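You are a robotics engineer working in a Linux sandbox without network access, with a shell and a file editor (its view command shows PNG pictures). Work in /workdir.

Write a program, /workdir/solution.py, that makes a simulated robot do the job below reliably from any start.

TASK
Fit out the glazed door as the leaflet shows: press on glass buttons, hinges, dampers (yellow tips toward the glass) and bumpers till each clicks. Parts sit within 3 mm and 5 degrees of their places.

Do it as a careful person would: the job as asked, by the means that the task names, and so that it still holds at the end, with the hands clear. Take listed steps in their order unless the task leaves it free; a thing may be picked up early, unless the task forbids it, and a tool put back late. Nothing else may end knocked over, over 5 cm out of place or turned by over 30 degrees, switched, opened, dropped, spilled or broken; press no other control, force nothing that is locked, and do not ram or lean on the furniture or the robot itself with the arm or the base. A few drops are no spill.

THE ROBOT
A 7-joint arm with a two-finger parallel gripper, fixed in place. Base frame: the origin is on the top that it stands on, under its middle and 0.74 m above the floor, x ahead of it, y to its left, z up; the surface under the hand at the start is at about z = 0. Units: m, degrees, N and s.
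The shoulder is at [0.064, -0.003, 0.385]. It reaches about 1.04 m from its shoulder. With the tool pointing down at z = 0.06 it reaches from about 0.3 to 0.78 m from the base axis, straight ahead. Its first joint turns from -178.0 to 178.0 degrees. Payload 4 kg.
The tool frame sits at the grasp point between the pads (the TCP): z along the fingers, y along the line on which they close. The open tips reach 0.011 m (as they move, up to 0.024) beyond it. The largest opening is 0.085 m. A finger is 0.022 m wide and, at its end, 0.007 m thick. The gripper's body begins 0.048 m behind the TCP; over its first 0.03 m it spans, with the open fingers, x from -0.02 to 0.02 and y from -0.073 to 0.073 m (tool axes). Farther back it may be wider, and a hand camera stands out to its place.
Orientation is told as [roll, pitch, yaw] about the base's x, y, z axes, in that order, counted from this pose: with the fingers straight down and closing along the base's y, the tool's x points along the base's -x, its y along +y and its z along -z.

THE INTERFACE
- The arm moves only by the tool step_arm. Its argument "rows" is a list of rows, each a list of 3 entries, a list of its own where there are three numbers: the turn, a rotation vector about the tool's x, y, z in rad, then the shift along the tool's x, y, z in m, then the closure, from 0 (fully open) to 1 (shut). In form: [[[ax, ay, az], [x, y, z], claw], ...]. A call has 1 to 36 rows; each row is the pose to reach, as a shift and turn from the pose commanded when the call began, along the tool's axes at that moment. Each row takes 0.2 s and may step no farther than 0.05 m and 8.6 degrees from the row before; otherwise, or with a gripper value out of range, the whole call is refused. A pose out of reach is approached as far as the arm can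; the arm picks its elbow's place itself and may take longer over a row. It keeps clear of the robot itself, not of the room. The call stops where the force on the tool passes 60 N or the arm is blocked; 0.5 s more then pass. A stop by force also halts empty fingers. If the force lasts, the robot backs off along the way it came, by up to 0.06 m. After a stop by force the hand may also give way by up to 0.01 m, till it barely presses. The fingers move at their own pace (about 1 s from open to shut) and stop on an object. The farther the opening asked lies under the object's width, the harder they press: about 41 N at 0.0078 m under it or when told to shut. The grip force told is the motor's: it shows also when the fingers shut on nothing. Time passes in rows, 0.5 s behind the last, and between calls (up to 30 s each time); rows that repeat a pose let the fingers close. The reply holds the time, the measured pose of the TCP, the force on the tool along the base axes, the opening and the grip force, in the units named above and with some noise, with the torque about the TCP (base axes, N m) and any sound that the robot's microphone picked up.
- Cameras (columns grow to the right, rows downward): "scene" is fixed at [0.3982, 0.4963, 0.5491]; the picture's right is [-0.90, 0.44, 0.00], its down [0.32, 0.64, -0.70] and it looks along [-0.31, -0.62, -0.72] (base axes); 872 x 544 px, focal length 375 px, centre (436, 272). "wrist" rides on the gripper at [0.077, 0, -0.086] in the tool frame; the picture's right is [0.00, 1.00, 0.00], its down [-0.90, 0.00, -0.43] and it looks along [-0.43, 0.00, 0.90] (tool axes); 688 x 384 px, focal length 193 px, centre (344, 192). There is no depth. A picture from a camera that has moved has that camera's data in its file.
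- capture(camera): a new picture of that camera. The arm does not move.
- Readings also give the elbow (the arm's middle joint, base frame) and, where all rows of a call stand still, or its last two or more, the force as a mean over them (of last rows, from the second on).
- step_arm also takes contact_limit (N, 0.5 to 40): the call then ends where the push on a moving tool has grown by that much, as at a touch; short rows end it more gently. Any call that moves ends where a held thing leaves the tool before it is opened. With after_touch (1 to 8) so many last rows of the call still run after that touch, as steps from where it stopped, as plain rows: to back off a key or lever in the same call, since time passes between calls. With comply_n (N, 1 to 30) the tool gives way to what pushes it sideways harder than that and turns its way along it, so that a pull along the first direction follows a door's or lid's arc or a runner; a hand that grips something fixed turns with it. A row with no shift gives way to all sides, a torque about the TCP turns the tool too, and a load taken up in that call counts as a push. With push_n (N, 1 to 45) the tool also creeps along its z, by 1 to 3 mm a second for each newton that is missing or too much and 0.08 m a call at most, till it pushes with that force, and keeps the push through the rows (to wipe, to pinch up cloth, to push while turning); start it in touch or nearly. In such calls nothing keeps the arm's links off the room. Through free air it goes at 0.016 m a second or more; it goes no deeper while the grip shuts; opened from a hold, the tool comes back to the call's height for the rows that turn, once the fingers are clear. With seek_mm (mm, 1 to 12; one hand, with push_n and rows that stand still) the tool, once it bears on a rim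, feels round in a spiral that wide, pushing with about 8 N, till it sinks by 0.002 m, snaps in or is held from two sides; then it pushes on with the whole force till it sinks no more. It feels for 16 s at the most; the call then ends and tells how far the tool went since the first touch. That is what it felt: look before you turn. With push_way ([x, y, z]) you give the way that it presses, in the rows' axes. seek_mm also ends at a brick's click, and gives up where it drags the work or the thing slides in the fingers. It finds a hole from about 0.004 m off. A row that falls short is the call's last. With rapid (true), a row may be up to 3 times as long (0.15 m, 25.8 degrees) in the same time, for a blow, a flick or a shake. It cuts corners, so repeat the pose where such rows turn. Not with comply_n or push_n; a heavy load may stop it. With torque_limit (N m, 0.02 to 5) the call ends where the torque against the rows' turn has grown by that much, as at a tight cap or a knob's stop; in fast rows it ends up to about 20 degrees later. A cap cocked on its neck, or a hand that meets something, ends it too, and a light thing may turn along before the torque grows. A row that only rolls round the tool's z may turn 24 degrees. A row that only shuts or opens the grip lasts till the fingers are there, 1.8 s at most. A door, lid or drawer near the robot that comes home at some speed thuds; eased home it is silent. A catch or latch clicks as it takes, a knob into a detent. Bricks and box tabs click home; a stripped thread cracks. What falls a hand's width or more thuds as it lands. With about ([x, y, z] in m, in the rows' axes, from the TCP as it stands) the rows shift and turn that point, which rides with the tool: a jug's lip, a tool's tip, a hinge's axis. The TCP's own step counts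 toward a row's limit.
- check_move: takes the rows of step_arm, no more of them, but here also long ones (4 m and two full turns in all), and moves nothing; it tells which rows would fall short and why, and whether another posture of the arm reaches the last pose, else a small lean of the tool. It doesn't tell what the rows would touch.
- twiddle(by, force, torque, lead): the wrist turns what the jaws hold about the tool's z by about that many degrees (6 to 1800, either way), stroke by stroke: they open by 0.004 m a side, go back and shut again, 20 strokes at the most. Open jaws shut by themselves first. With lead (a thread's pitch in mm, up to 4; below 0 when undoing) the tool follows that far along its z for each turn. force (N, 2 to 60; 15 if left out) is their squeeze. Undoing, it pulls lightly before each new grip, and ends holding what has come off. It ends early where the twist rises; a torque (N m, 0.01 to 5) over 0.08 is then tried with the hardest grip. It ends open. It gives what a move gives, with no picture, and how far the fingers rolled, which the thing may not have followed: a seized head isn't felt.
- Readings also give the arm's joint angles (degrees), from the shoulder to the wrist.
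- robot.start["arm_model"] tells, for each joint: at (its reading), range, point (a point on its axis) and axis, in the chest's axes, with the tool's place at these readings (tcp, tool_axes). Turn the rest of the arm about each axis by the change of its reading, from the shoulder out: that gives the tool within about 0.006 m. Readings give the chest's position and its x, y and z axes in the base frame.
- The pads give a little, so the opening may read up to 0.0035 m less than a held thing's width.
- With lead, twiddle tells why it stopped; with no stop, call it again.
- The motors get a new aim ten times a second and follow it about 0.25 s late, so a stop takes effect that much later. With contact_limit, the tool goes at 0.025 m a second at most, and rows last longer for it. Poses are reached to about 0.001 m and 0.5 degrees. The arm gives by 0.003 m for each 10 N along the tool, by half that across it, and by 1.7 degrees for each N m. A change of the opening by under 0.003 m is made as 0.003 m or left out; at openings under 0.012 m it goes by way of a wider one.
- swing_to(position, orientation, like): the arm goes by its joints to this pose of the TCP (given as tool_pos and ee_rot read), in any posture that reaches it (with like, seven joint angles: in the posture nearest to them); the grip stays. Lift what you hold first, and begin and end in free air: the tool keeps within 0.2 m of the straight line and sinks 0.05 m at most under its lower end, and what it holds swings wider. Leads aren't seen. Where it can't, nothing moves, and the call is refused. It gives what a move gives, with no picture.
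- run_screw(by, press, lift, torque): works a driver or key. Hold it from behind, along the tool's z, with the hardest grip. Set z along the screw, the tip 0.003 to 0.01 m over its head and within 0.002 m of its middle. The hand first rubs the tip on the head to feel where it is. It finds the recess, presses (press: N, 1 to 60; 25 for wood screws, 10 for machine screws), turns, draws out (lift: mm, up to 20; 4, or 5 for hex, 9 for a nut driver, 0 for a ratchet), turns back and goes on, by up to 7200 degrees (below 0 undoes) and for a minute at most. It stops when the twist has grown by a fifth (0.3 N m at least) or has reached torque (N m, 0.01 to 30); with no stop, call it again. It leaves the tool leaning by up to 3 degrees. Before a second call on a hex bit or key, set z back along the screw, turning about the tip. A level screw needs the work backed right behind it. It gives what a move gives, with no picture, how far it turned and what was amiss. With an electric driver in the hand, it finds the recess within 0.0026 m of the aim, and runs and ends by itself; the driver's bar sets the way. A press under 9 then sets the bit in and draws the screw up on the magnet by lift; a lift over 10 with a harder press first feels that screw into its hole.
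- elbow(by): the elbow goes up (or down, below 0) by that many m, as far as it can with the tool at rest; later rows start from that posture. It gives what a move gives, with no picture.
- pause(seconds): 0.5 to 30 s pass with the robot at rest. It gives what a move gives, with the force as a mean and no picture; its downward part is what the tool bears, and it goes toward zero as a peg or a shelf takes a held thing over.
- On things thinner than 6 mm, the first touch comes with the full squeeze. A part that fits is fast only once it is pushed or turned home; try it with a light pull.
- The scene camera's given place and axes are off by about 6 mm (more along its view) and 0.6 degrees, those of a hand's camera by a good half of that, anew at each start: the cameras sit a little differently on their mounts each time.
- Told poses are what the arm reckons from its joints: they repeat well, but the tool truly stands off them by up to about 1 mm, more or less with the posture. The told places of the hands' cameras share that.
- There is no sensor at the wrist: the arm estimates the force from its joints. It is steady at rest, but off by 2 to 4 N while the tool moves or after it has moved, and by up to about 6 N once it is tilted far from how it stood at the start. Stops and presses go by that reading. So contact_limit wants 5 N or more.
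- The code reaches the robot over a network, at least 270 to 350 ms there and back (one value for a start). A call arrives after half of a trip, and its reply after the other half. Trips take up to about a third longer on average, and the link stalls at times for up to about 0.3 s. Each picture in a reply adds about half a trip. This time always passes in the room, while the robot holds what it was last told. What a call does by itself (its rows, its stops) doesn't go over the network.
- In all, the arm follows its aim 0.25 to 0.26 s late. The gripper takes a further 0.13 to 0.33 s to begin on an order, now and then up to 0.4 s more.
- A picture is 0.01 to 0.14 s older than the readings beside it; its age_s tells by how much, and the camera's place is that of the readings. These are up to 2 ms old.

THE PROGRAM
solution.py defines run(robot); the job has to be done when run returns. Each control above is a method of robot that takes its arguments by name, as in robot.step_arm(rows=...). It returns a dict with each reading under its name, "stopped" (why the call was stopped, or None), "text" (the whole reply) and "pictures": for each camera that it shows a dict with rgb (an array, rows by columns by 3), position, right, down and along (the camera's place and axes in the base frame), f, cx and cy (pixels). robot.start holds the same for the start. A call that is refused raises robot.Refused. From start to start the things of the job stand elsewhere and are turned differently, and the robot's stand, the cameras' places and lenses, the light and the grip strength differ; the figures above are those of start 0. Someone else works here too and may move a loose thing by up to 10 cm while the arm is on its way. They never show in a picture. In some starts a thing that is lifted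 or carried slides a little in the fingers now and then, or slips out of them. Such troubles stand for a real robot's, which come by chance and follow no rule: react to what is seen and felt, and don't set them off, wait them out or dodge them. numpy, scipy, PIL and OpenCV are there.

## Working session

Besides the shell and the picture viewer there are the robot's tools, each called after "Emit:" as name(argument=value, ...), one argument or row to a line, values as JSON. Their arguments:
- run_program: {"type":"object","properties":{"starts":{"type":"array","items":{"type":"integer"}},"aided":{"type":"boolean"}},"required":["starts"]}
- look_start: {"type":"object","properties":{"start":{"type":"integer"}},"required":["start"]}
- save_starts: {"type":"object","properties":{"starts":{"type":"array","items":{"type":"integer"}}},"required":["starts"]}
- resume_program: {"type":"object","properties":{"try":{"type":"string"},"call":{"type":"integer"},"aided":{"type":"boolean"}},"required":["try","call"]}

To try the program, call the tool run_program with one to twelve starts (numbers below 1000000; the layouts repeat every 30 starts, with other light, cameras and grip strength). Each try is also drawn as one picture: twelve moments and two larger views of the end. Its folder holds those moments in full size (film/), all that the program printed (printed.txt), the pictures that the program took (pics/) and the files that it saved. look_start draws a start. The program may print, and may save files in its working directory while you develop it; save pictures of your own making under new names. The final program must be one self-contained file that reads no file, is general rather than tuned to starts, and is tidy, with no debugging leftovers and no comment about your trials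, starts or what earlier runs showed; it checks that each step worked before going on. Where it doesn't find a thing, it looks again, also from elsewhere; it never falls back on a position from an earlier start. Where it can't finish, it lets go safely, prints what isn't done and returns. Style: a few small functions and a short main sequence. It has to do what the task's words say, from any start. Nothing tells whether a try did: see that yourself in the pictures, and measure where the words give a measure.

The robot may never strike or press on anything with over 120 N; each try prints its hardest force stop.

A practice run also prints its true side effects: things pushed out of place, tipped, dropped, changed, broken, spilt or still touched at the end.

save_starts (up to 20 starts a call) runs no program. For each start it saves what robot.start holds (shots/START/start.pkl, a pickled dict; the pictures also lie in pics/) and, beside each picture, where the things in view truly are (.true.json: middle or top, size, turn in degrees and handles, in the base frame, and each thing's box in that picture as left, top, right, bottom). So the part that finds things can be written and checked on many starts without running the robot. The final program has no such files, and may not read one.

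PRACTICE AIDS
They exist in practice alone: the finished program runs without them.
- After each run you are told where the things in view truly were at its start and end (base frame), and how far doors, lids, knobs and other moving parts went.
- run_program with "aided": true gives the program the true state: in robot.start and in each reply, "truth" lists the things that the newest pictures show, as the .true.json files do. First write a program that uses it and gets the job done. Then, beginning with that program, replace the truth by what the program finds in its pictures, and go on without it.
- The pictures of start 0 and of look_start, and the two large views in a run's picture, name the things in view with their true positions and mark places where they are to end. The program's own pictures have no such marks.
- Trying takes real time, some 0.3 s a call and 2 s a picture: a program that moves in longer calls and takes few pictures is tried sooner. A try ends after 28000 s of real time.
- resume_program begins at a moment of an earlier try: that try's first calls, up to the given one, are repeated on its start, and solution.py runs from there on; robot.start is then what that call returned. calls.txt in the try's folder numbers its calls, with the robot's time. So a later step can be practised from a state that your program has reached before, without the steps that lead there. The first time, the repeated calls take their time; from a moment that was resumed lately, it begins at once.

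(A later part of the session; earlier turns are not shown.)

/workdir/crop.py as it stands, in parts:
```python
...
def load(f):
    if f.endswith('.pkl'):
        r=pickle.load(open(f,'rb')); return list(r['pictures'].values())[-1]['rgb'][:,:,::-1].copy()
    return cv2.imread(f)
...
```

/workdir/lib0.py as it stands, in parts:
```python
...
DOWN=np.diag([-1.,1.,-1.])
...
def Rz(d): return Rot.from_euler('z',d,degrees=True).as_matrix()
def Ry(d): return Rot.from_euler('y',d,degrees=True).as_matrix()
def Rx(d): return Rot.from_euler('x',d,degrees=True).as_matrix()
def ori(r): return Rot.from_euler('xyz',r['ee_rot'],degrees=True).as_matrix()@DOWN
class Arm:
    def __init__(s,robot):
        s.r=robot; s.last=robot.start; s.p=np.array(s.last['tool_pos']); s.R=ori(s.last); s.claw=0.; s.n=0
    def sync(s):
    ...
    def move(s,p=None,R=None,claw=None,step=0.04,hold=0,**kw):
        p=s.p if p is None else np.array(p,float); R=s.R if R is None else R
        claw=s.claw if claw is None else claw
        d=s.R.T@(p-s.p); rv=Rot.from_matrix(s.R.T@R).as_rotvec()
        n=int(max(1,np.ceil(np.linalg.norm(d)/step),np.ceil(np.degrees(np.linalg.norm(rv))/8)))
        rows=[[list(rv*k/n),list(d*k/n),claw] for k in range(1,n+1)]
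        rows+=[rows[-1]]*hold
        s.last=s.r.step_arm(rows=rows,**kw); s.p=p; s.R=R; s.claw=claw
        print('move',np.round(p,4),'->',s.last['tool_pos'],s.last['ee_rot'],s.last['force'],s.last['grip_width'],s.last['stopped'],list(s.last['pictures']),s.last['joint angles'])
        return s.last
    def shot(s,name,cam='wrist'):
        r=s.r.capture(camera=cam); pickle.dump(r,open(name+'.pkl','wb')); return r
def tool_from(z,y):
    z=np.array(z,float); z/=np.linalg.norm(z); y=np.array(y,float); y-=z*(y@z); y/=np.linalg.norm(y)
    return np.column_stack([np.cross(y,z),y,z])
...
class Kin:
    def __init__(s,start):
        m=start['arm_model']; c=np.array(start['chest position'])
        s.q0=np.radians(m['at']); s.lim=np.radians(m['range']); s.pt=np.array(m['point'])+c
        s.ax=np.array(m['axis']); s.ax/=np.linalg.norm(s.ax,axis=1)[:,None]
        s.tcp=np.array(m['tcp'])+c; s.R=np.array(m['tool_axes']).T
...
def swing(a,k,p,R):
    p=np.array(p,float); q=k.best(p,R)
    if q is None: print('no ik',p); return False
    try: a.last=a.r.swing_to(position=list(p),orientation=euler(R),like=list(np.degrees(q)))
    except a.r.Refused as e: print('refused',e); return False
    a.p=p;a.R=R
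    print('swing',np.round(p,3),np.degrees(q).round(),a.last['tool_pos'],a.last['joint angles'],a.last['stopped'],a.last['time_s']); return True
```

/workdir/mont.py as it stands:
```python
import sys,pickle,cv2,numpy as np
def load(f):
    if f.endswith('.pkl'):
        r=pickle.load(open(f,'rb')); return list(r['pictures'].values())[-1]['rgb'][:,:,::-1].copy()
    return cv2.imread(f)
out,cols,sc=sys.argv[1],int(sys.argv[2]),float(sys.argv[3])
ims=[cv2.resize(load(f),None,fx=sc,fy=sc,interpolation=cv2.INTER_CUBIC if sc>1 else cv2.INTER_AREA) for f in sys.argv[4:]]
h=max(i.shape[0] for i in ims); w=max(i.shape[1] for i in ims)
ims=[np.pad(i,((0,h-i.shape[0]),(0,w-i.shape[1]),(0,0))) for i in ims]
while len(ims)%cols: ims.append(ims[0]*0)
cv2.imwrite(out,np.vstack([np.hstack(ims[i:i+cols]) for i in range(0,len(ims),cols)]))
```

View /workdir/v/a.jpg

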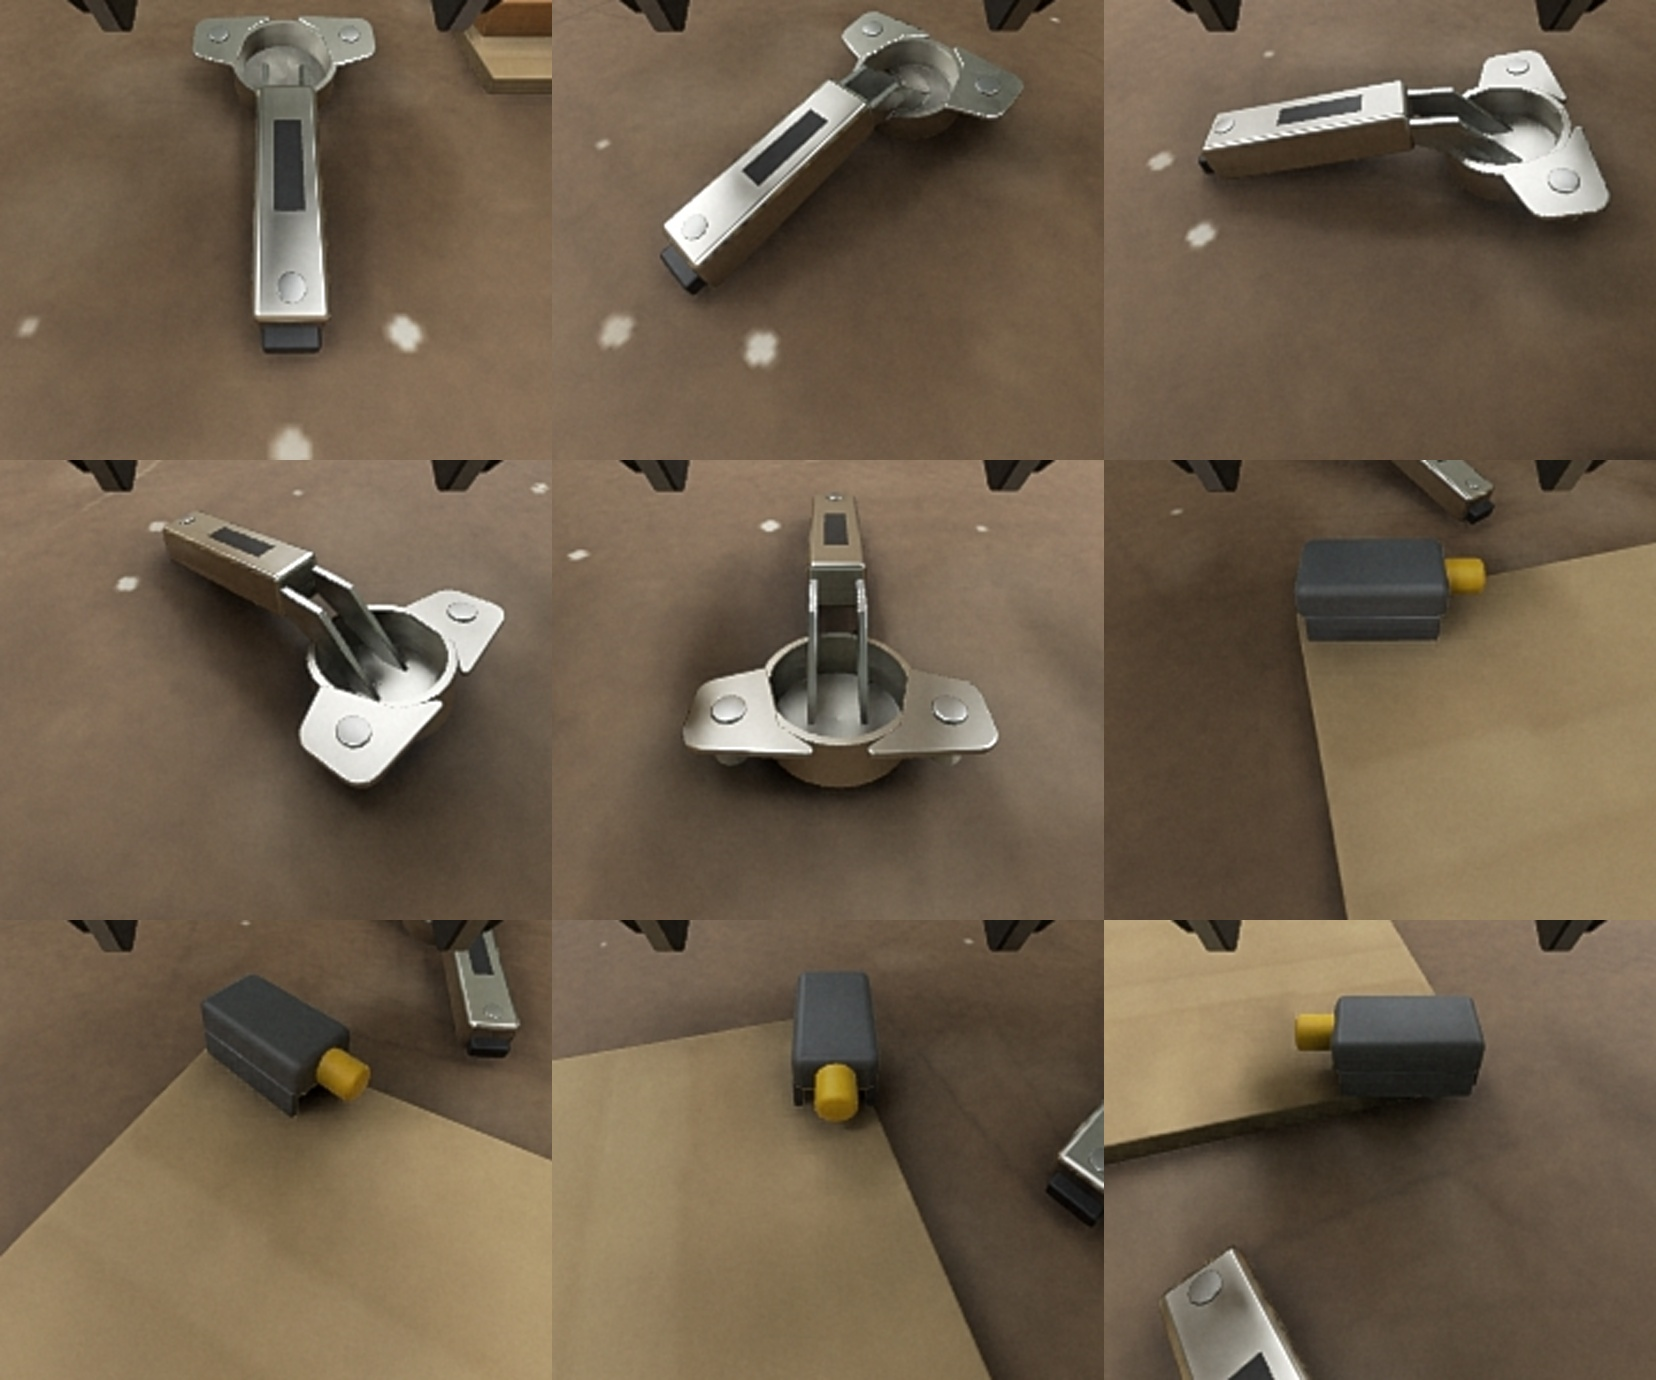

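View /workdir/v/b.jpg

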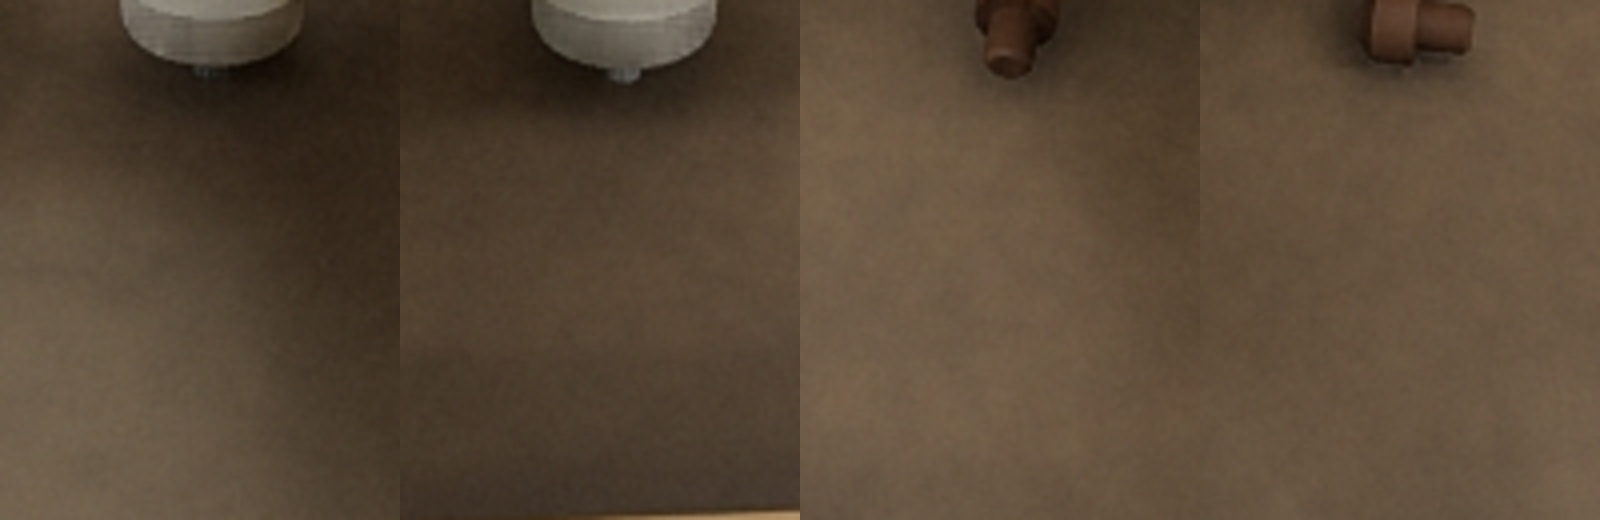

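```bash
cd /workdir; cat lib0.py > solution.py; cat >> solution.py <<'E'
def run(robot):
    a=Arm(robot); k=Kin(robot.start)
    a.move([0.4,-0.2,0.3],DOWN)
    i=0
    for (x,y,z,yaw,tilt) in ((0.40,-0.1,0.16,0,0),(0.36,-0.2,0.07,0,0),(0.50,-0.22,0.07,0,0),(0.50,0.02,0.07,0,0),(0.36,0.0,0.07,0,0),(0.36,0.0,0.12,60,0),(0.38,-0.05,0.16,90,0),(0.38,-0.1,0.16,135,0),(0.36,-0.1,0.16,180,0),(0.33,-0.2,0.07,180,0),(0.33,0.0,0.07,180,0),(0.4,-0.1,0.12,180,20),(0.36,-0.2,0.16,250,0)):
        a.move([x,y,z],Rz(yaw)@Ry(tilt)@DOWN,hold=1); a.shot(f'door{i}'); i+=1
    a.move([0.4,-0.1,0.2],Rz(180)@DOWN)
    a.shot('base0'); a.shot('base0s','scene')
    a.move([0.36,0.15,0.25],Rz(200)@DOWN);a.shot('base1')
    a.move([0.2,0.35,0.25],Rz(250)@DOWN);a.shot('base2')
    for c in (0.3,0.5,0.7,0.8,0.9,1):
        a.move(claw=c); a.shot(f'claw{c}'); print(a.last['grip_width'],a.last['grip_force'])
E
```

```text
(no output)
```

Emit:
run_program(
  starts=[1],
  aided=true,
)

```text
start 1: the program ran to its end; ended at 57 s after 46 calls; force stops 0; side effects: none; picture: runs/006_start1/film.png
truly, at the start (base frame, m): glass button middle [0.2, -0.479, 0.018], turned 9.0 degrees; glass button middle [0.33, -0.543, 0.01], turned -114.0 degrees; glass button middle [0.533, -0.393, 0.01], turned 6.0 degrees; glass button middle [0.455, -0.347, 0.01], turned -37.0 degrees; cup hinge middle [0.145, 0.382, 0.011], turned -90.0 degrees; cup hinge middle [0.48, 0.254, 0.011], turned -66.0 degrees; clip-on damper middle [0.388, 0.283, 0.018], turned 165.0 degrees; clip-on damper middle [0.353, 0.14, 0.014], turned 158.0 degrees; door bumper middle [0.435, -0.492, 0.007], turned 171.0 degrees; peg block middle [0.272, -0.419, 0.009], turned -88.0 degrees; glazed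 door middle [0.36, -0.1, 0.025], turned -90.0 degrees; leaflet middle [0.657, -0.127, 0.133], turned -91.0 degrees
truly, at the end (base frame, m): glass button middle [0.533, -0.393, 0.01], turned 6.0 degrees; glass button middle [0.455, -0.347, 0.01], turned -37.0 degrees; cup hinge middle [0.145, 0.382, 0.011], turned -90.0 degrees; cup hinge middle [0.48, 0.254, 0.011], turned -66.0 degrees; clip-on damper middle [0.388, 0.283, 0.018], turned 165.0 degrees; clip-on damper middle [0.353, 0.14, 0.014], turned 158.0 degrees; hinge board middle [0.285, 0.235, 0.012], turned -90.0 degrees
4.1, -4.8, 12.6, -114.9]
move [ 0.38 -0.05  0.16] -> [0.3795, -0.0497, 0.1606] [-0.1, -0.1, 89.9] [-2.2, 1.7, 0.0] 0.0852 None [] [-14.1, 28.0, -6.4, 128.2, 7.2, 24.1, -88.3]
move [ 0.38 -0.1   0.16] -> [0.3796, -0.1, 0.1603] [0.1, -0.1, 135.1] [-0.6, 2.2, 1.7] 0.0852 None [] [-32.7, 30.6, -20.2, 125.6, 22.6, 27.3, -50.1]
move [ 0.36 -0.1   0.16] -> [0.3595, -0.0997, 0.1601] [-0.1, 0.1, 179.9] [0.9, 0.1, 1.2] 0.0852 None [] [-43.0, 31.8, -32.6, 128.9, 36.5, 28.4, -18.7]
move [ 0.33 -0.2   0.07] -> [0.3294, -0.1998, 0.0701] [-0.1, 0.0, 179.8] [-0.4, 0.5, 1.8] 0.0852 None [] [-48.0, 44.9, -15.2, 127.6, 51.7, 13.5, -14.0]
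move [0.33 0.   0.07] -> [0.3294, 0.0004, 0.0706] [0.0, 0.1, 179.8] [1.0, -0.4, 0.8] 0.0852 None [] [2.3, 42.6, 3.4, 140.4, 36.4, -3.8, -36.4]
move [ 0.4  -0.1   0.12] -> [0.3993, -0.1004, 0.1207] [-0.1, 19.9, -180.0] [0.4, 2.2, 0.5] 0.0852 None [] [-9.5, 36.7, 19.0, 143.1, 49.1, -25.5, -26.3]
move [ 0.36 -0.2   0.16] -> [0.3597, -0.2003, 0.1601] [-0.1, -0.1, -110.0] [-0.3, 1.8, 1.0] 0.0852 None [] [-13.3, 32.3, 28.0, 122.3, 151.6, -31.7, -47.8]
move [ 0.4 -0.1  0.2] -> [0.3996, -0.0997, 0.1997] [0.0, 0.1, -179.9] [-0.5, -1.0, 0.5] 0.0852 None [] [21.7, 32.2, 53.4, 122.1, 141.9, -44.0, -123.6]
move [0.36 0.15 0.25] -> [0.3592, 0.1508, 0.2509] [0.1, -0.2, -160.1] [0.0, -1.2, 1.7] 0.0852 None [] [74.6, 26.2, 64.9, 121.3, 149.4, -51.4, -152.0]
move [0.2  0.35 0.25] -> [0.199, 0.3502, 0.2507] [-0.1, -0.1, -109.9] [0.6, -1.0, 0.0] 0.0852 None [] [88.5, 22.0, 26.8, 113.5, 166.6, -47.6, -164.2]
move [0.2  0.35 0.25] -> [0.1994, 0.3497, 0.2509] [-0.2, -0.1, -110.0] [0.6, -0.9, -0.1] 0.0592 None [] [88.4, 21.9, 26.8, 113.6, 166.5, -47.5, -164.1]
0.0592 0.2
move [0.2  0.35 0.25] -> [0.1994, 0.3498, 0.2509] [-0.2, -0.1, -110.0] [0.6, -0.9, -0.1] 0.0424 None [] [88.4, 21.9, 26.8, 113.6, 166.5, -47.5, -164.1]
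0.0424 0.0
move [0.2  0.35 0.25] -> [0.1994, 0.3497, 0.2509] [-0.2, -0.1, -110.0] [0.6, -1.0, -0.1] 0.0252 None [] [88.4, 21.9, 26.8, 113.6, 166.5, -47.5, -164.1]
0.0252 0.0
move [0.2  0.35 0.25] -> [0.1994, 0.3497, 0.2509] [-0.2, -0.1, -110.0] [0.5, -1.0, 0.0] 0.0172 None [] [88.4, 21.9, 26.8, 113.6, 166.5, -47.5, -164.1]
0.0172 0.1
move [0.2  0.35 0.25] -> [0.1994, 0.3497, 0.2509] [-0.2, -0.1, -110.0] [0.5, -0.9, -0.1] 0.0085 None [] [88.4, 21.9, 26.8, 113.6, 166.5, -47.5, -164.1]
0.0085 0.0
move [0.2  0.35 0.25] -> [0.1994, 0.3497, 0.2509] [-0.2, -0.1, -110.0] [0.5, -1.0, -0.1] 0.0 None [] [88.4, 21.9, 26.8, 113.6, 166.5, -47.5, -164.1]
0.0 35.1
```

```bash
cd /workdir; d=runs/006_start1; python3 mont.py v/a.jpg 3 0.85 $d/{door6,door8,door9,door11,base0,base1,base2,claw0.7,claw1}.pkl
```

```text
(no output)
```

View /workdir/v/a.jpg

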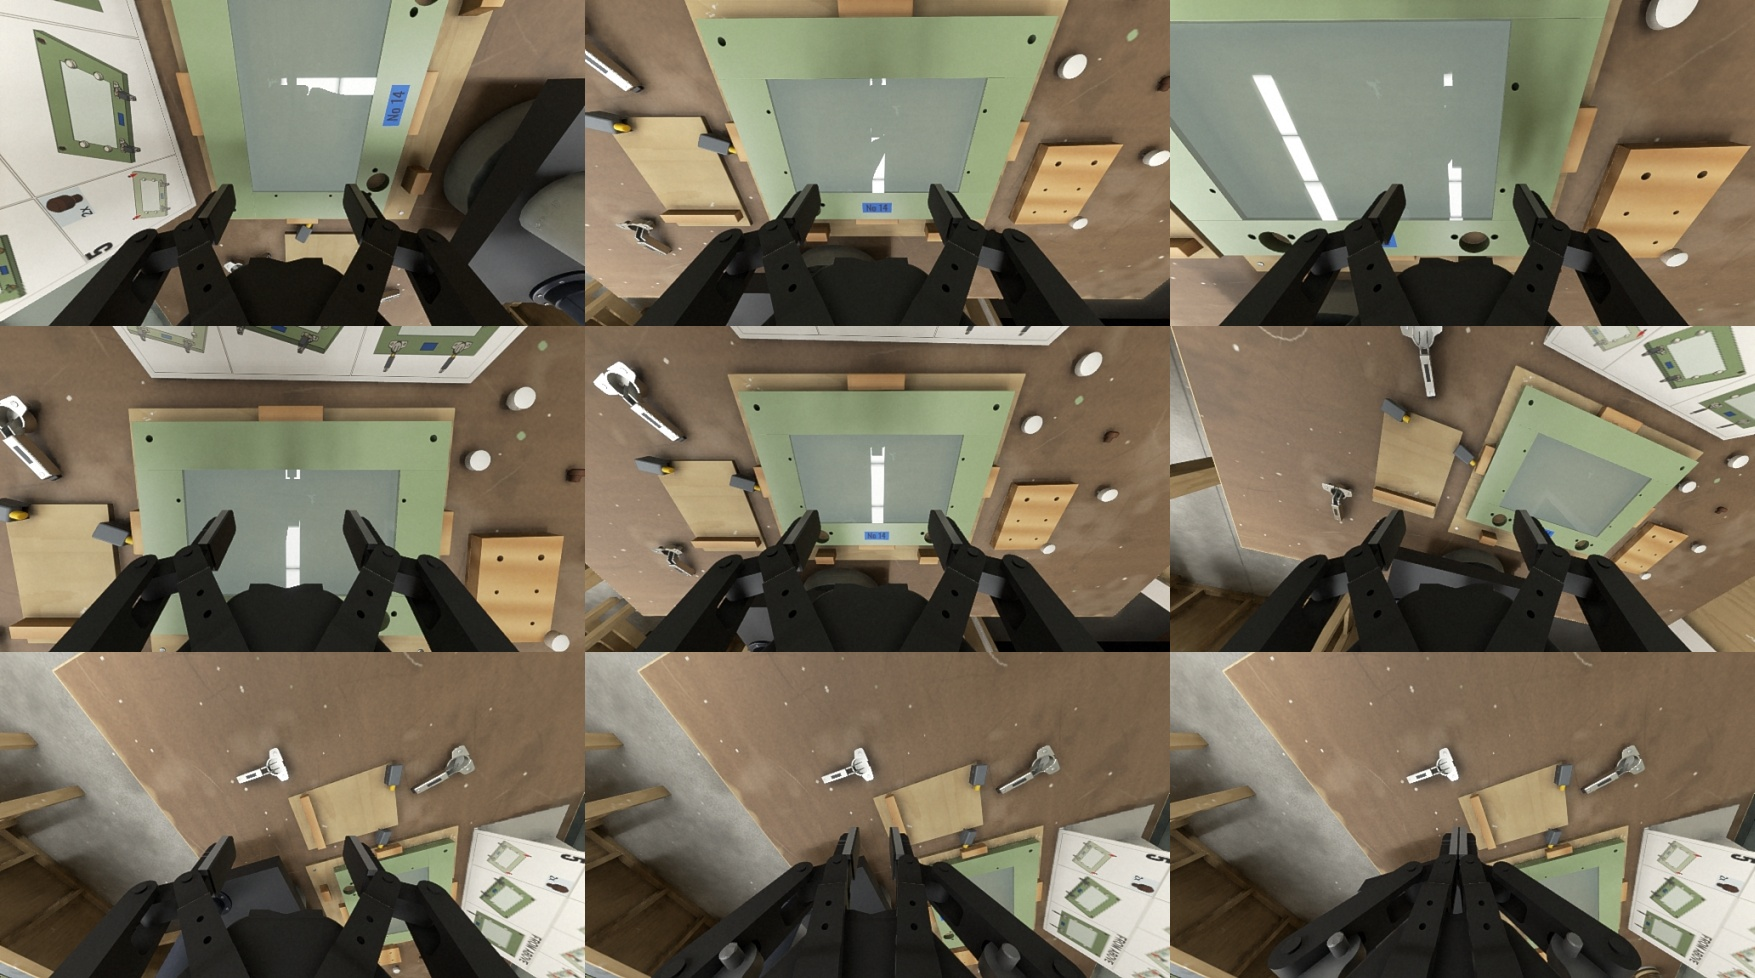

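```bash
cd /workdir; cat > ba.py <<'E'
import pickle,cv2,numpy as np,glob
from lib0 import *
from scipy.optimize import least_squares
from scipy import ndimage as ni
d='runs/006_start1'
V=[pickle.load(open(f'{d}/door{i}.pkl','rb')) for i in range(13)]
def cam(r):
    p=r['pictures']['wrist']; R=np.column_stack([p['right'],p['down'],p['along']]); U,S,Vt=np.linalg.svd(R); return np.array(p['position']),U@Vt,p['f']
for r in V[:3]:
    c,R,f=cam(r); T=ori(r); print(T.T@(c-r['tool_pos']),(T.T@R).round(4).tolist())
def proj(P,c,R,f,x=np.zeros(7)):
    c=c+R@x[:3]; R=R@Rot.from_rotvec(x[3:6]).as_matrix()
    q=(P-c)@R; return q[:,:2]/q[:,2:]*f*(1+x[6])+[343.5,191.5]
def back(uv,c,R,f,z):
    d=np.c_[(uv-[343.5,191.5])/f,np.ones(len(uv))]@R.T; return c+d*((z-c[2])/d[:,2])[:,None]
obs=[]
for i,r in enumerate(V):
    im=r['pictures']['wrist']['rgb'].astype(np.float32); g=im[...,1]
    bg=cv2.medianBlur(im[...,1].astype(np.uint8),21).astype(np.float32)
    L,n=ni.label(g<0.55*bg)
    for k,s in enumerate(ni.find_objects(L)):
        m=L[s]==k+1
        if m.sum()<4 or m.sum()>250: continue
        M=L==k+1; ring=ni.binary_dilation(M,iterations=4)&~ni.binary_dilation(M,iterations=2)
        col=im[ring]; gr=((col[:,1]>col[:,0]*1.05)&(col[:,1]>col[:,2]*1.15)).mean()
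        if gr<0.75: continue
        W=ni.binary_dilation(M,iterations=2); b=np.median(g[ring]); lo=np.percentile(g[M],30)
        w=np.clip((b-g)/(b-lo),0,1)*W; w[w<.15]=0
        yy,xx=np.mgrid[:384,:688]; uv=np.array([[(w*xx).sum(),(w*yy).sum()]])/w.sum()
        c,R,f=cam(r); P=back(uv,c,R,f,.034)[0]
        e=back(uv+[[1,0],[0,1]],c,R,f,.034)-P; dia=2*np.sqrt(w.sum()*abs(np.cross(e[0],e[1])[2])/np.pi)
        if abs(P[0]-.36)<.14 and abs(P[1]+.1)<.19: obs.append((i,uv[0],P,dia))
from scipy.cluster.hierarchy import fclusterdata
lab=fclusterdata(np.array([o[2] for o in obs]),.008,'distance')
keep=[l for l in set(lab) if (lab==l).sum()>=3]
O=[(o,keep.index(l)) for o,l in zip(obs,lab) if l in keep]
P0=np.array([np.mean([o[2][:2] for o,k in O if k==j],0) for j in range(len(keep))])
def res(x):
    P=np.c_[x[7:].reshape(-1,2),np.full(len(keep),.034)]
    return np.concatenate([proj(P[k:k+1],*cam(V[o[0]]),np.r_[x[:6],0])[0]-o[1] for o,k in O])
s=least_squares(res,np.r_[np.zeros(7),P0.ravel()],loss='soft_l1',f_scale=.5,x_scale=.001)
print(s.x[:3]*1e3,np.degrees(s.x[3:6]),s.x[6]); r=res(s.x).reshape(-1,2); print('rms',np.sqrt((r**2).mean()))
for j,p in enumerate(s.x[7:].reshape(-1,2)): print(np.round([-(p[1]+.1)*1e3,(p[0]-.36)*1e3],2),sum(k==j for o,k in O),np.round(np.median([o[3] for o,k in O if k==j])*1e3,2))
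for i in range(13):
    m=[o[0]==i for o,k in O]; print(i,sum(m),r[m].mean(0).round(2),r[m].std(0).round(2))
np.save('cal1.npy',s.x[:7])
E
python3 ba.py
```

```text
Traceback (most recent call last):
  File "/workdir/ba.py", line 10, in <module>
    c,R,f=cam(r); T=ori(r); print(T.T@(c-r['tool_pos']),(T.T@R).round(4).tolist())
                    ~~~^^^
  File "/workdir/lib0.py", line 8, in ori
    def ori(r): return Rot.from_euler('xyz',r['ee_rot'],degrees=True).as_matrix()@DOWN
                                            ~^^^^^^^^^^
KeyError: 'ee_rot'
```

```bash
cd /workdir; python3 -c "
import pickle
r=pickle.load(open('runs/006_start1/door0.pkl','rb')); print({k:v for k,v in r.items() if k!='pictures'}); print({k:v for k,v in r['pictures']['wrist'].items() if k!='rgb'})
"; head -5 runs/006_start1/calls.txt | cut -c1-300; sed -i 's/^for r in V\[:3\]:/for r in []:/' ba.py; python3 ba.py
```

```text
{'stopped': None, 'text': 'taken', 'taken': '', 'truth': [{'name': 'glass button', 'centre': [0.2, -0.479, 0.018], 'size': [0.026, 0.026, 0.02], 'yaw': 9.0, 'tilt': 5, 'foot_top_z': [0.007, 0.028]}, {'name': 'glass button', 'centre': [0.33, -0.543, 0.01], 'size': [0.026, 0.026, 0.02], 'yaw': -114.0, 'tilt': 0, 'foot_top_z': [0.0, 0.02]}, {'name': 'glass button', 'centre': [0.533, -0.393, 0.01], 'size': [0.026, 0.026, 0.02], 'yaw': 6.0, 'tilt': 0, 'foot_top_z': [0.0, 0.02]}, {'name': 'glass button', 'centre': [0.455, -0.347, 0.01], 'size': [0.026, 0.026, 0.02], 'yaw': -37.0, 'tilt': 0, 'foot_top_z': [0.0, 0.02]}, {'name': 'cup hinge', 'centre': [0.145, 0.382, 0.011], 'size': [0.062, 0.101, 0.03], 'yaw': -90.0, 'tilt': 13, 'foot_top_z': [-0.015, 0.037]}, {'name': 'cup hinge', 'centre': [0.48, 0.254, 0.011], 'size': [0.062, 0.101, 0.03], 'yaw': -66.0, 'tilt': 13, 'foot_top_z':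 [-0.015, 0.037]}, {'name': 'clip-on damper', 'centre': [0.388, 0.283, 0.018], 'size': [0.022, 0.05, 0.02], 'yaw': 165.0, 'tilt': 0, 'foot_top_z': [0.008, 0.028]}, {'name': 'clip-on damper', 'centre': [0.353, 0.14, 0.014], 'size': [0.022, 0.05, 0.02], 'yaw': 158.0, 'tilt': 16, 'foot_top_z': [-0.001, 0.028]}, {'name': 'door bumper', 'centre': [0.435, -0.492, 0.007], 'size': [0.014, 0.014, 0.018], 'yaw': 171.0, 'tilt': 90, 'foot_top_z': [0.0, 0.014]}, {'name': 'glazed door', 'centre': [0.36, -0.1, 0.025], 'size': [0.38, 0.28, 0.019], 'yaw': -90.0, 'tilt': 0, 'foot_top_z': [0.015, 0.034]}, {'name': 'leaflet', 'centre': [0.657, -0.127, 0.133], 'size': [0.42, 0.193, 0.265], 'yaw': -91.0, 'tilt': 0, 'foot_top_z': [0.0, 0.265]}, {'name': 'peg block', 'centre': [0.272, -0.419, 0.009], 'size': [0.11, 0.16, 0.018], 'yaw': -88.0, 'tilt': 0, 'foot_top_z': [0.0, 0.018]}, {'name': 'hinge board', 'centre': [0.285, 0.235, 0.012], 'size': [0.15, 0.22, 0.024], 'yaw': -90.0, 'tilt': 0, 'foot_top_z': [0.0, 0.024]}]}
{'position': array([ 0.3234, -0.0992,  0.2463]), 'right': array([1.0e-04, 1.0e+00, 1.2e-03]), 'down': array([ 9.034e-01, -7.000e-04,  4.288e-01]), 'along': array([ 0.4288,  0.001 , -0.9034]), 'f': 192.6, 'cx': 344.0, 'cy': 192.0, 'age_s': 0.041}
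1 1.6 s step_arm
2 3.6 s step_arm
3 3.9 s capture
4 5.9 s step_arm
5 6.2 s capture
[ 2.81886636  3.41135464 -7.40934064] [-0.32918441 -0.26004301  0.05946928] -0.006205816285508543
rms 0.19669641882031327
[139.81  44.91] 8 4.74
[169.47 119.6 ] 6 7.7
[139.84 -45.18] 6 4.63
[ 137.19 -108.29] 6 7.42
[  92.25 -108.21] 4 7.56
[-140.29  -45.15] 7 4.7
[-137.74 -108.3 ] 5 7.5
[ -92.69 -108.18] 8 7.6
[-140.23   44.92] 8 4.59
[-170.21  119.7 ] 7 7.7
0 10 [-0.09  0.22] [0.16 0.1 ]
1 4 [-0.07  0.06] [0.07 0.05]
2 2 [ 0.2  -0.09] [0.02 0.07]
3 2 [-0.01 -0.08] [0.04 0.1 ]
4 5 [ 0.04 -0.13] [0.08 0.07]
5 5 [0.11 0.07] [0.04 0.07]
6 4 [ 0.05 -0.11] [0.1  0.05]
7 8 [ 0.19 -0.03] [0.09 0.12]
8 7 [ 0.16 -0.05] [0.3  0.09]
9 3 [-0.1  -0.14] [0.07 0.05]
10 4 [-0.1   0.15] [0.09 0.05]
11 5 [ 0.15 -0.08] [0.09 0.14]
12 6 [-0.49 -0.1 ] [0.09 0.06]
```

```bash
cd /workdir; cat > vis0.py <<'E'
import pickle,cv2,numpy as np
from lib0 import *
class Cam:
    def __init__(s,r,x=np.zeros(7),name='wrist'):
        if isinstance(r,str): r=pickle.load(open(r,'rb'))
        p=r['pictures'][name]; R=np.column_stack([p['right'],p['down'],p['along']]); U,S,Vt=np.linalg.svd(R); R=U@Vt
        s.c=np.array(p['position'])+R@x[:3]; s.R=R@Rot.from_rotvec(x[3:6]).as_matrix(); s.f=p['f']; s.o=np.array([p['cx']-.5,p['cy']-.5]); s.im=p['rgb']; s.r=r
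    def proj(s,P):
        q=(np.asarray(P)-s.c)@s.R; return q[...,:2]/q[...,2:]*s.f+s.o
    def ray(s,uv):
        uv=np.asarray(uv,float); d=np.concatenate([(uv-s.o)/s.f,np.ones(uv.shape[:-1]+(1,))],-1)@s.R.T; return d/np.linalg.norm(d,axis=-1,keepdims=True)
    def back(s,uv,z):
        d=s.ray(uv); return s.c+d*((z-s.c[2])/d[...,2])[...,None]
    def ortho(s,O,ex,ey,w,h,res):
        u,v=np.meshgrid(np.arange(-w/2,w/2,res),np.arange(-h/2,h/2,res))
        uv=s.proj(np.array(O)+u[...,None]*ex+v[...,None]*ey).astype(np.float32)
        return cv2.remap(s.im,uv[...,0],uv[...,1],cv2.INTER_CUBIC)
def tri(L):
    A=np.zeros((3,3));b=np.zeros(3)
    for c,uv in L:
        d=c.ray(uv);M=np.eye(3)-np.outer(d,d);A+=M;b+=M@c.c
    P=np.linalg.solve(A,b); return P,max(np.linalg.norm(c.proj(P)-uv) for c,uv in L)
def grid(im,res,step=0.01):
    im=im.copy(); h,w=im.shape[:2]; n=step/res
    for k in range(-30,31):
        col=(255,0,0) if k==0 else (0,255,255)
        x=int(round(w/2+k*n)); y=int(round(h/2+k*n))
        if 0<=x<w: im[::4,x]=col
        if 0<=y<h: im[y,::4]=col
    return im
E
cat > t.py <<'E'
from vis0 import *
x=np.load('cal1.npy'); d='runs/005_start1/'
C=[Cam(d+f'hinge_{a}.pkl',x) for a in (0,45,90,135,180)]
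def px(X,Y):
    i=int(X//552)+3*int(Y//460); X%=552;Y%=460
    return C[i],np.array([464-(X+.5)/2.3-.5,230-(Y+.5)/2.3-.5])
F=dict(s1=[(273,120),(808,108),(1361,94),(275,547),(847,545)],s2=[(301,120),(828,123),(1362,110),(256,556),(823,545)],s3=[(274,211),(742,167),(1282,109),(228,529),(844,514)],s4=[(305,211),(762,187),(1279,126),(210,537),(824,514)],
 riv=[(291,287),(694,226),(1224,124),(187,520)],w1=[(218,35),(874,28),(1518,67),(461,611),(950,709)],w2=[(350,35),(988,84),(1563,180),(353,731),(728,708)],
 a1=[(260,86),(828,80),(1400,82),(864,566)],a2=[(313,86),(866,108),(1405,116),(810,566)],a3=[(255,317),(666,219),(1216,113)],a4=[(327,317),(706,262),(1203,151)])
Rh=Rz(-90)@Rx(13); c=np.array([.145,.382,.011])
for k,L in F.items():
    P,e=tri([px(*p) for p in L]); print(k,P.round(4),((P-c)@Rh*1e3).round(1),round(e,2))
ex,ey,ez=Rh.T
ims=[grid(C[2].ortho(c+ez*.015,ey,-ex,.12,.08,.0002),.0002),grid(C[2].ortho(c-ez*.002,ey,-ex,.12,.08,.0002),.0002),grid(C[2].ortho(c+ex*.008,ey,-ez,.12,.08,.0002),.0002),grid(C[4].ortho(c-ez*.002,ey,-ex,.12,.08,.0002),.0002)]
cv2.imwrite('v/a.png',np.vstack([np.hstack(ims[:2]),np.hstack(ims[2:])])[...,::-1])
E
python3 t.py
```

```text
s1 [0.1376 0.3856 0.0244] [-3.6 -4.2 14.7] 0.9
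s2 [0.1376 0.3786 0.0245] [ 3.4 -4.2 14.8] 0.9
s3 [0.1152 0.3858 0.0188] [ -3.8 -27.3  14.3] 1.46
s4 [0.1152 0.3788 0.0187] [  3.2 -27.3  14.2] 1.35
riv [0.099  0.3823 0.0157] [ -0.3 -43.7  14.9] 0.6
w1 [0.1857 0.4044 0.0198] [-22.4  41.7  -0.5] 0.99
w2 [0.1855 0.3594 0.0199] [22.6 41.4 -0.4] 0.94
a1 [0.1485 0.3891 0.0261] [-7.1  6.8 13.9] 1.24
a2 [0.1486 0.3749 0.0258] [ 7.1  6.8 13.6] 1.38
a3 [0.0947 0.3892 0.0141] [ -7.2 -48.3  14.3] 2.72
a4 [0.0953 0.3749 0.0128] [  7.1 -48.   12.9] 3.34
```

View /workdir/v/a.png

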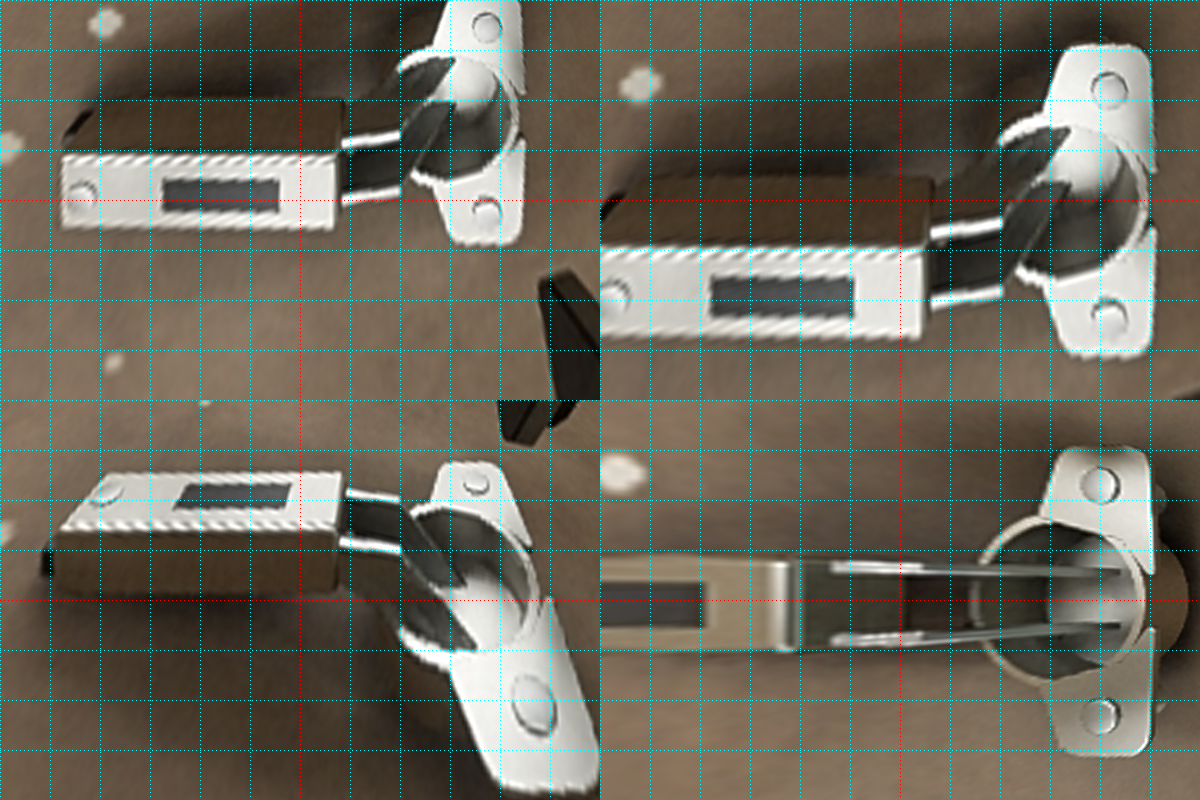

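```bash
cd /workdir; cat >> lib0.py <<'E'
import time
TIP=0.024
def claw(w): return float(np.clip(1-w/0.0852,0,1))
def goto(a,tip,R,cl=None,**kw):
    with Quiet(): a.move(np.array(tip)-R[:,2]*TIP,R,cl,**kw)
    return a.last
class Quiet:
    def __enter__(s):
        import sys,io; s.o=sys.stdout; sys.stdout=io.StringIO()
    def __exit__(s,*a):
        import sys; sys.stdout=s.o
def tipof(r): return np.array(r['tool_pos'])+ori(r)[:,2]*TIP
def fine(a,tip,R,n=2):
    goto(a,tip,R,hold=1); t=np.array(tip,float)
    for i in range(n):
        t=t+np.array(tip)-tipof(a.last); goto(a,t,R,hold=1)
    return t
def extra(r): return {k:v for k,v in r.items() if k not in('pictures','text','truth','time_s','tool_pos','ee_rot','force','wrist_torque','grip_width','grip_force','joint angles','elbow','chest position','chest axes') and not k.startswith('joints allow') and v is not None}
def rep(a,tag=''):
    r=a.last; print(tag,'tip',(tipof(r)*1e3).round(1),'cmd',((a.p+a.R[:,2]*TIP)*1e3).round(1),r['ee_rot'],'F',r['force'],'w',r['grip_width'],r['grip_force'],extra(r))
def truth(a,name,near,shot=None):
    r=a.shot(shot) if shot else a.r.capture(camera='wrist')
    L=[t for t in r['truth'] if name in t['name']]
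    if not L: print('   not seen');return None
    t=min(L,key=lambda t:np.linalg.norm(np.array(t['centre'])[:2]-np.array(near)[:2])); print('   truth',t['name'],t['centre'],t['yaw'],t['tilt'],t['foot_top_z']); return t
E
cat lib0.py > solution.py; cat >> solution.py <<'E'
def run(robot):
    a=Arm(robot); k=Kin(robot.start)
    sc=robot.start['pictures']['scene']; t0=time.time()
    c=sc['position']+0.42*sc['along']
    a.move([0.4,0.1,0.35],DOWN,claw(0.03))
    a.move([c[0]+.08,c[1],c[2]-.1],DOWN); a.shot('side0','scene')
    a.move(R=Rz(90)@DOWN); a.shot('side1','scene')
    R=tool_from([1,0,0],-sc['along']); print(time.time()-t0); 
    swing(a,k,c+[0.22,0,0],R); print(time.time()-t0); a.shot('side2','scene'); print(time.time()-t0)
    R=tool_from([1,0,0],np.cross([1,0,0],sc['along'])); a.move(R=R); a.shot('side3','scene')
    R=Rz(90)@DOWN
    swing(a,k,[0.4,-0.25,0.25],R); print(time.time()-t0)
    goto(a,[0.36,-0.265,0.045],R,1); t=fine(a,[0.36,-0.265,0.038],R); rep(a)
    for i in range(7):
        t[2]-=.001; goto(a,t,R,hold=2); rep(a)
    goto(a,[0.455,-0.347,0.08],R,claw(.045))
    R=Rz(60)@DOWN
    goto(a,[0.455,-0.347,0.05],R); R=Rz(90)@DOWN
    fine(a,[0.455,-0.347,0.013],R); rep(a); a.shot('b0')
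    a.move(claw=1); rep(a); truth(a,'button',[.455,-.347],'b1')
    goto(a,[0.455,-0.347,0.08],R); 
    t=fine(a,[0.405,-0.24,0.05],R); truth(a,'button',[.405,-.24],'b2')
    for i in range(20):
        t[2]-=.001; goto(a,t,R,hold=2); rep(a)
        if a.last['force'][2]>35: break
    truth(a,'button',[.405,-.24],'b3'); print(a.last['text'])
    a.move(claw=claw(.045)); goto(a,[0.405,-0.24,0.08],R); truth(a,'button',[.405,-.24],'b4'); print(time.time()-t0)
E
```

```text
(no output)
```

Emit:
run_program(
  starts=[1],
  aided=true,
)

```text
start 1: the program ran to its end; ended at 100 s after 56 calls; force stops 0; side effects: none; picture: runs/007_start1/film.png
truly, at the start (base frame, m): glass button middle [0.2, -0.479, 0.018], turned 9.0 degrees; glass button middle [0.33, -0.543, 0.01], turned -114.0 degrees; glass button middle [0.533, -0.393, 0.01], turned 6.0 degrees; glass button middle [0.455, -0.347, 0.01], turned -37.0 degrees; cup hinge middle [0.145, 0.382, 0.011], turned -90.0 degrees; cup hinge middle [0.48, 0.254, 0.011], turned -66.0 degrees; clip-on damper middle [0.388, 0.283, 0.018], turned 165.0 degrees; clip-on damper middle [0.353, 0.14, 0.014], turned 158.0 degrees; door bumper middle [0.435, -0.492, 0.007], turned 171.0 degrees; peg block middle [0.272, -0.419, 0.009], turned -88.0 degrees; glazed door middle [0.36, -0.1, 0.025], turned -90.0 degrees; leaflet middle [0.657, -0.127, 0.133], turned -91.0 degrees
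truly, at the end (base frame, m): glass button middle [0.2, -0.479, 0.018], turned 9.0 degrees; glass button middle [0.33, -0.543, 0.01], turned -114.0 degrees; glass button middle [0.533, -0.393, 0.01], turned 6.0 degrees; glass button middle [0.405, -0.24, 0.035], turned -34.0 degrees; cup hinge middle [0.145, 0.382, 0.011], turned -90.0 degrees; cup hinge middle [0.48, 0.254, 0.011], turned -66.0 degrees; clip-on damper middle [0.388, 0.283, 0.018], turned 165.0 degrees; clip-on damper middle [0.353, 0.14, 0.014], turned 158.0 degrees; door bumper middle [0.153, -0.344, 0.007], turned -136.0 degrees; glazed door middle [0.36, -0.1, 0.025], turned -90.0 degrees; peg block middle [0.272, -0.419, 0.009], turned -88.0 degrees; leaflet middle [0.657, -0.127, 0.133], turned -91.0 degrees
 tip [ 405.3 -239.5   47.3] cmd [ 405.2 -239.3   42.9] [0.0, 0.0, 90.0] F [-1.3, 1.2, 11.1] w 0.0256 42.6 {'mean force': [-1.37, 1.22, 11.07]}
 tip [ 405.4 -239.6   47.3] cmd [ 405.2 -239.3   41.9] [0.0, 0.0, 90.0] F [-1.9, 1.5, 13.3] w 0.0256 43.1 {'mean force': [-1.86, 1.5, 13.33]}
 tip [ 405.4 -239.6   47.3] cmd [ 405.2 -239.3   40.9] [0.0, 0.0, 90.0] F [-2.3, 1.8, 15.6] w 0.0256 43.0 {'mean force': [-2.32, 1.79, 15.54]}
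 tip [ 405.4 -239.6   47.3] cmd [ 405.2 -239.3   39.9] [0.0, 0.0, 90.0] F [-2.8, 2.1, 17.8] w 0.0256 43.1 {'mean force': [-2.78, 2.08, 17.81]}
 tip [ 405.5 -239.7   47.3] cmd [ 405.2 -239.3   38.9] [0.0, -0.1, 90.0] F [-3.3, 2.3, 20.1] w 0.0256 42.9 {'mean force': [-3.25, 2.38, 20.1]}
 tip [ 405.5 -239.7   47.3] cmd [ 405.2 -239.3   37.9] [0.1, -0.1, 90.0] F [-3.7, 2.6, 22.3] w 0.0256 43.0 {'mean force': [-3.74, 2.63, 22.34]}
 tip [ 405.6 -239.8   47.3] cmd [ 405.2 -239.3   36.9] [0.1, -0.1, 90.0] F [-4.2, 2.9, 24.6] w 0.0256 42.9 {'mean force': [-4.24, 2.92, 24.54]}
 tip [ 405.7 -239.9   47.3] cmd [ 405.2 -239.3   35.9] [0.1, -0.1, 90.0] F [-4.7, 3.2, 26.8] w 0.0256 42.7 {'mean force': [-4.73, 3.21, 26.79]}
 tip [ 405.6 -239.9   47.3] cmd [ 405.2 -239.3   34.9] [-0.1, -0.1, 90.1] F [-4.0, 3.2, 28.5] w 0.0256 42.4 {'mean force': [-3.94, 3.24, 28.48]}
 tip [ 405.6 -240.2   46.9] cmd [ 405.2 -239.3   33.9] [-0.1, 0.0, 90.1] F [-4.8, 3.6, 30.4] w 0.0256 42.1 {'mean force': [-4.65, 3.57, 30.57]}
 tip [ 405.5 -240.3   46.8] cmd [ 405.2 -239.3   32.9] [0.0, 0.0, 90.0] F [-6.9, 3.2, 33.4] w 0.0256 42.6 {'mean force': [-6.83, 3.27, 33.46]}
 tip [ 405.4 -240.5   46.6] cmd [ 405.2 -239.3   31.9] [0.0, 0.0, 90.0] F [-7.4, 3.5, 35.5] w 0.0256 43.0 {'mean force': [-7.42, 3.54, 35.71]}
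   truth glass button [0.406, -0.24, 0.043] -37.0 2 [0.033, 0.054]
time_s: 96.2
tool_pos: [0.4054, -0.2405, 0.0706]
ee_rot: [0.0, 0.0, 90.0]
force: [-7.4, 3.5, 35.5]
mean force: [-7.42, 3.54, 35.71]
wrist_torque: [0.17, 0.44, 0.25]
grip_width: 0.0256
grip_force: 43.0
joint angles: [-29.3, 46.9, 8.3, 112.1, -16.1, 22.2, -40.1]
elbow: [0.3261, -0.155, 0.6721]
joints allow a turn about the tool's z of: [180.0, -290.0]
chest position: [-0.0003, 0.0002, 0.3849]
chest axes: [[1.0, 0.0, 0.0005], [0.0, 1.0, -0.0003], [-0.0005, 0.0003, 1.0]]
move [ 0.4052 -0.2393  0.0559] -> [0.405, -0.2404, 0.0703] [0.0, 0.1, 90.0] [-0.2, 0.4, 0.6] 0.0452 None [] [-29.2, 46.9, 8.3, 112.2, -16.1, 22.0, -40.0]
   truth glass button [0.405, -0.24, 0.035] -34.0 0 [0.025, 0.045]
39.139241218566895
```

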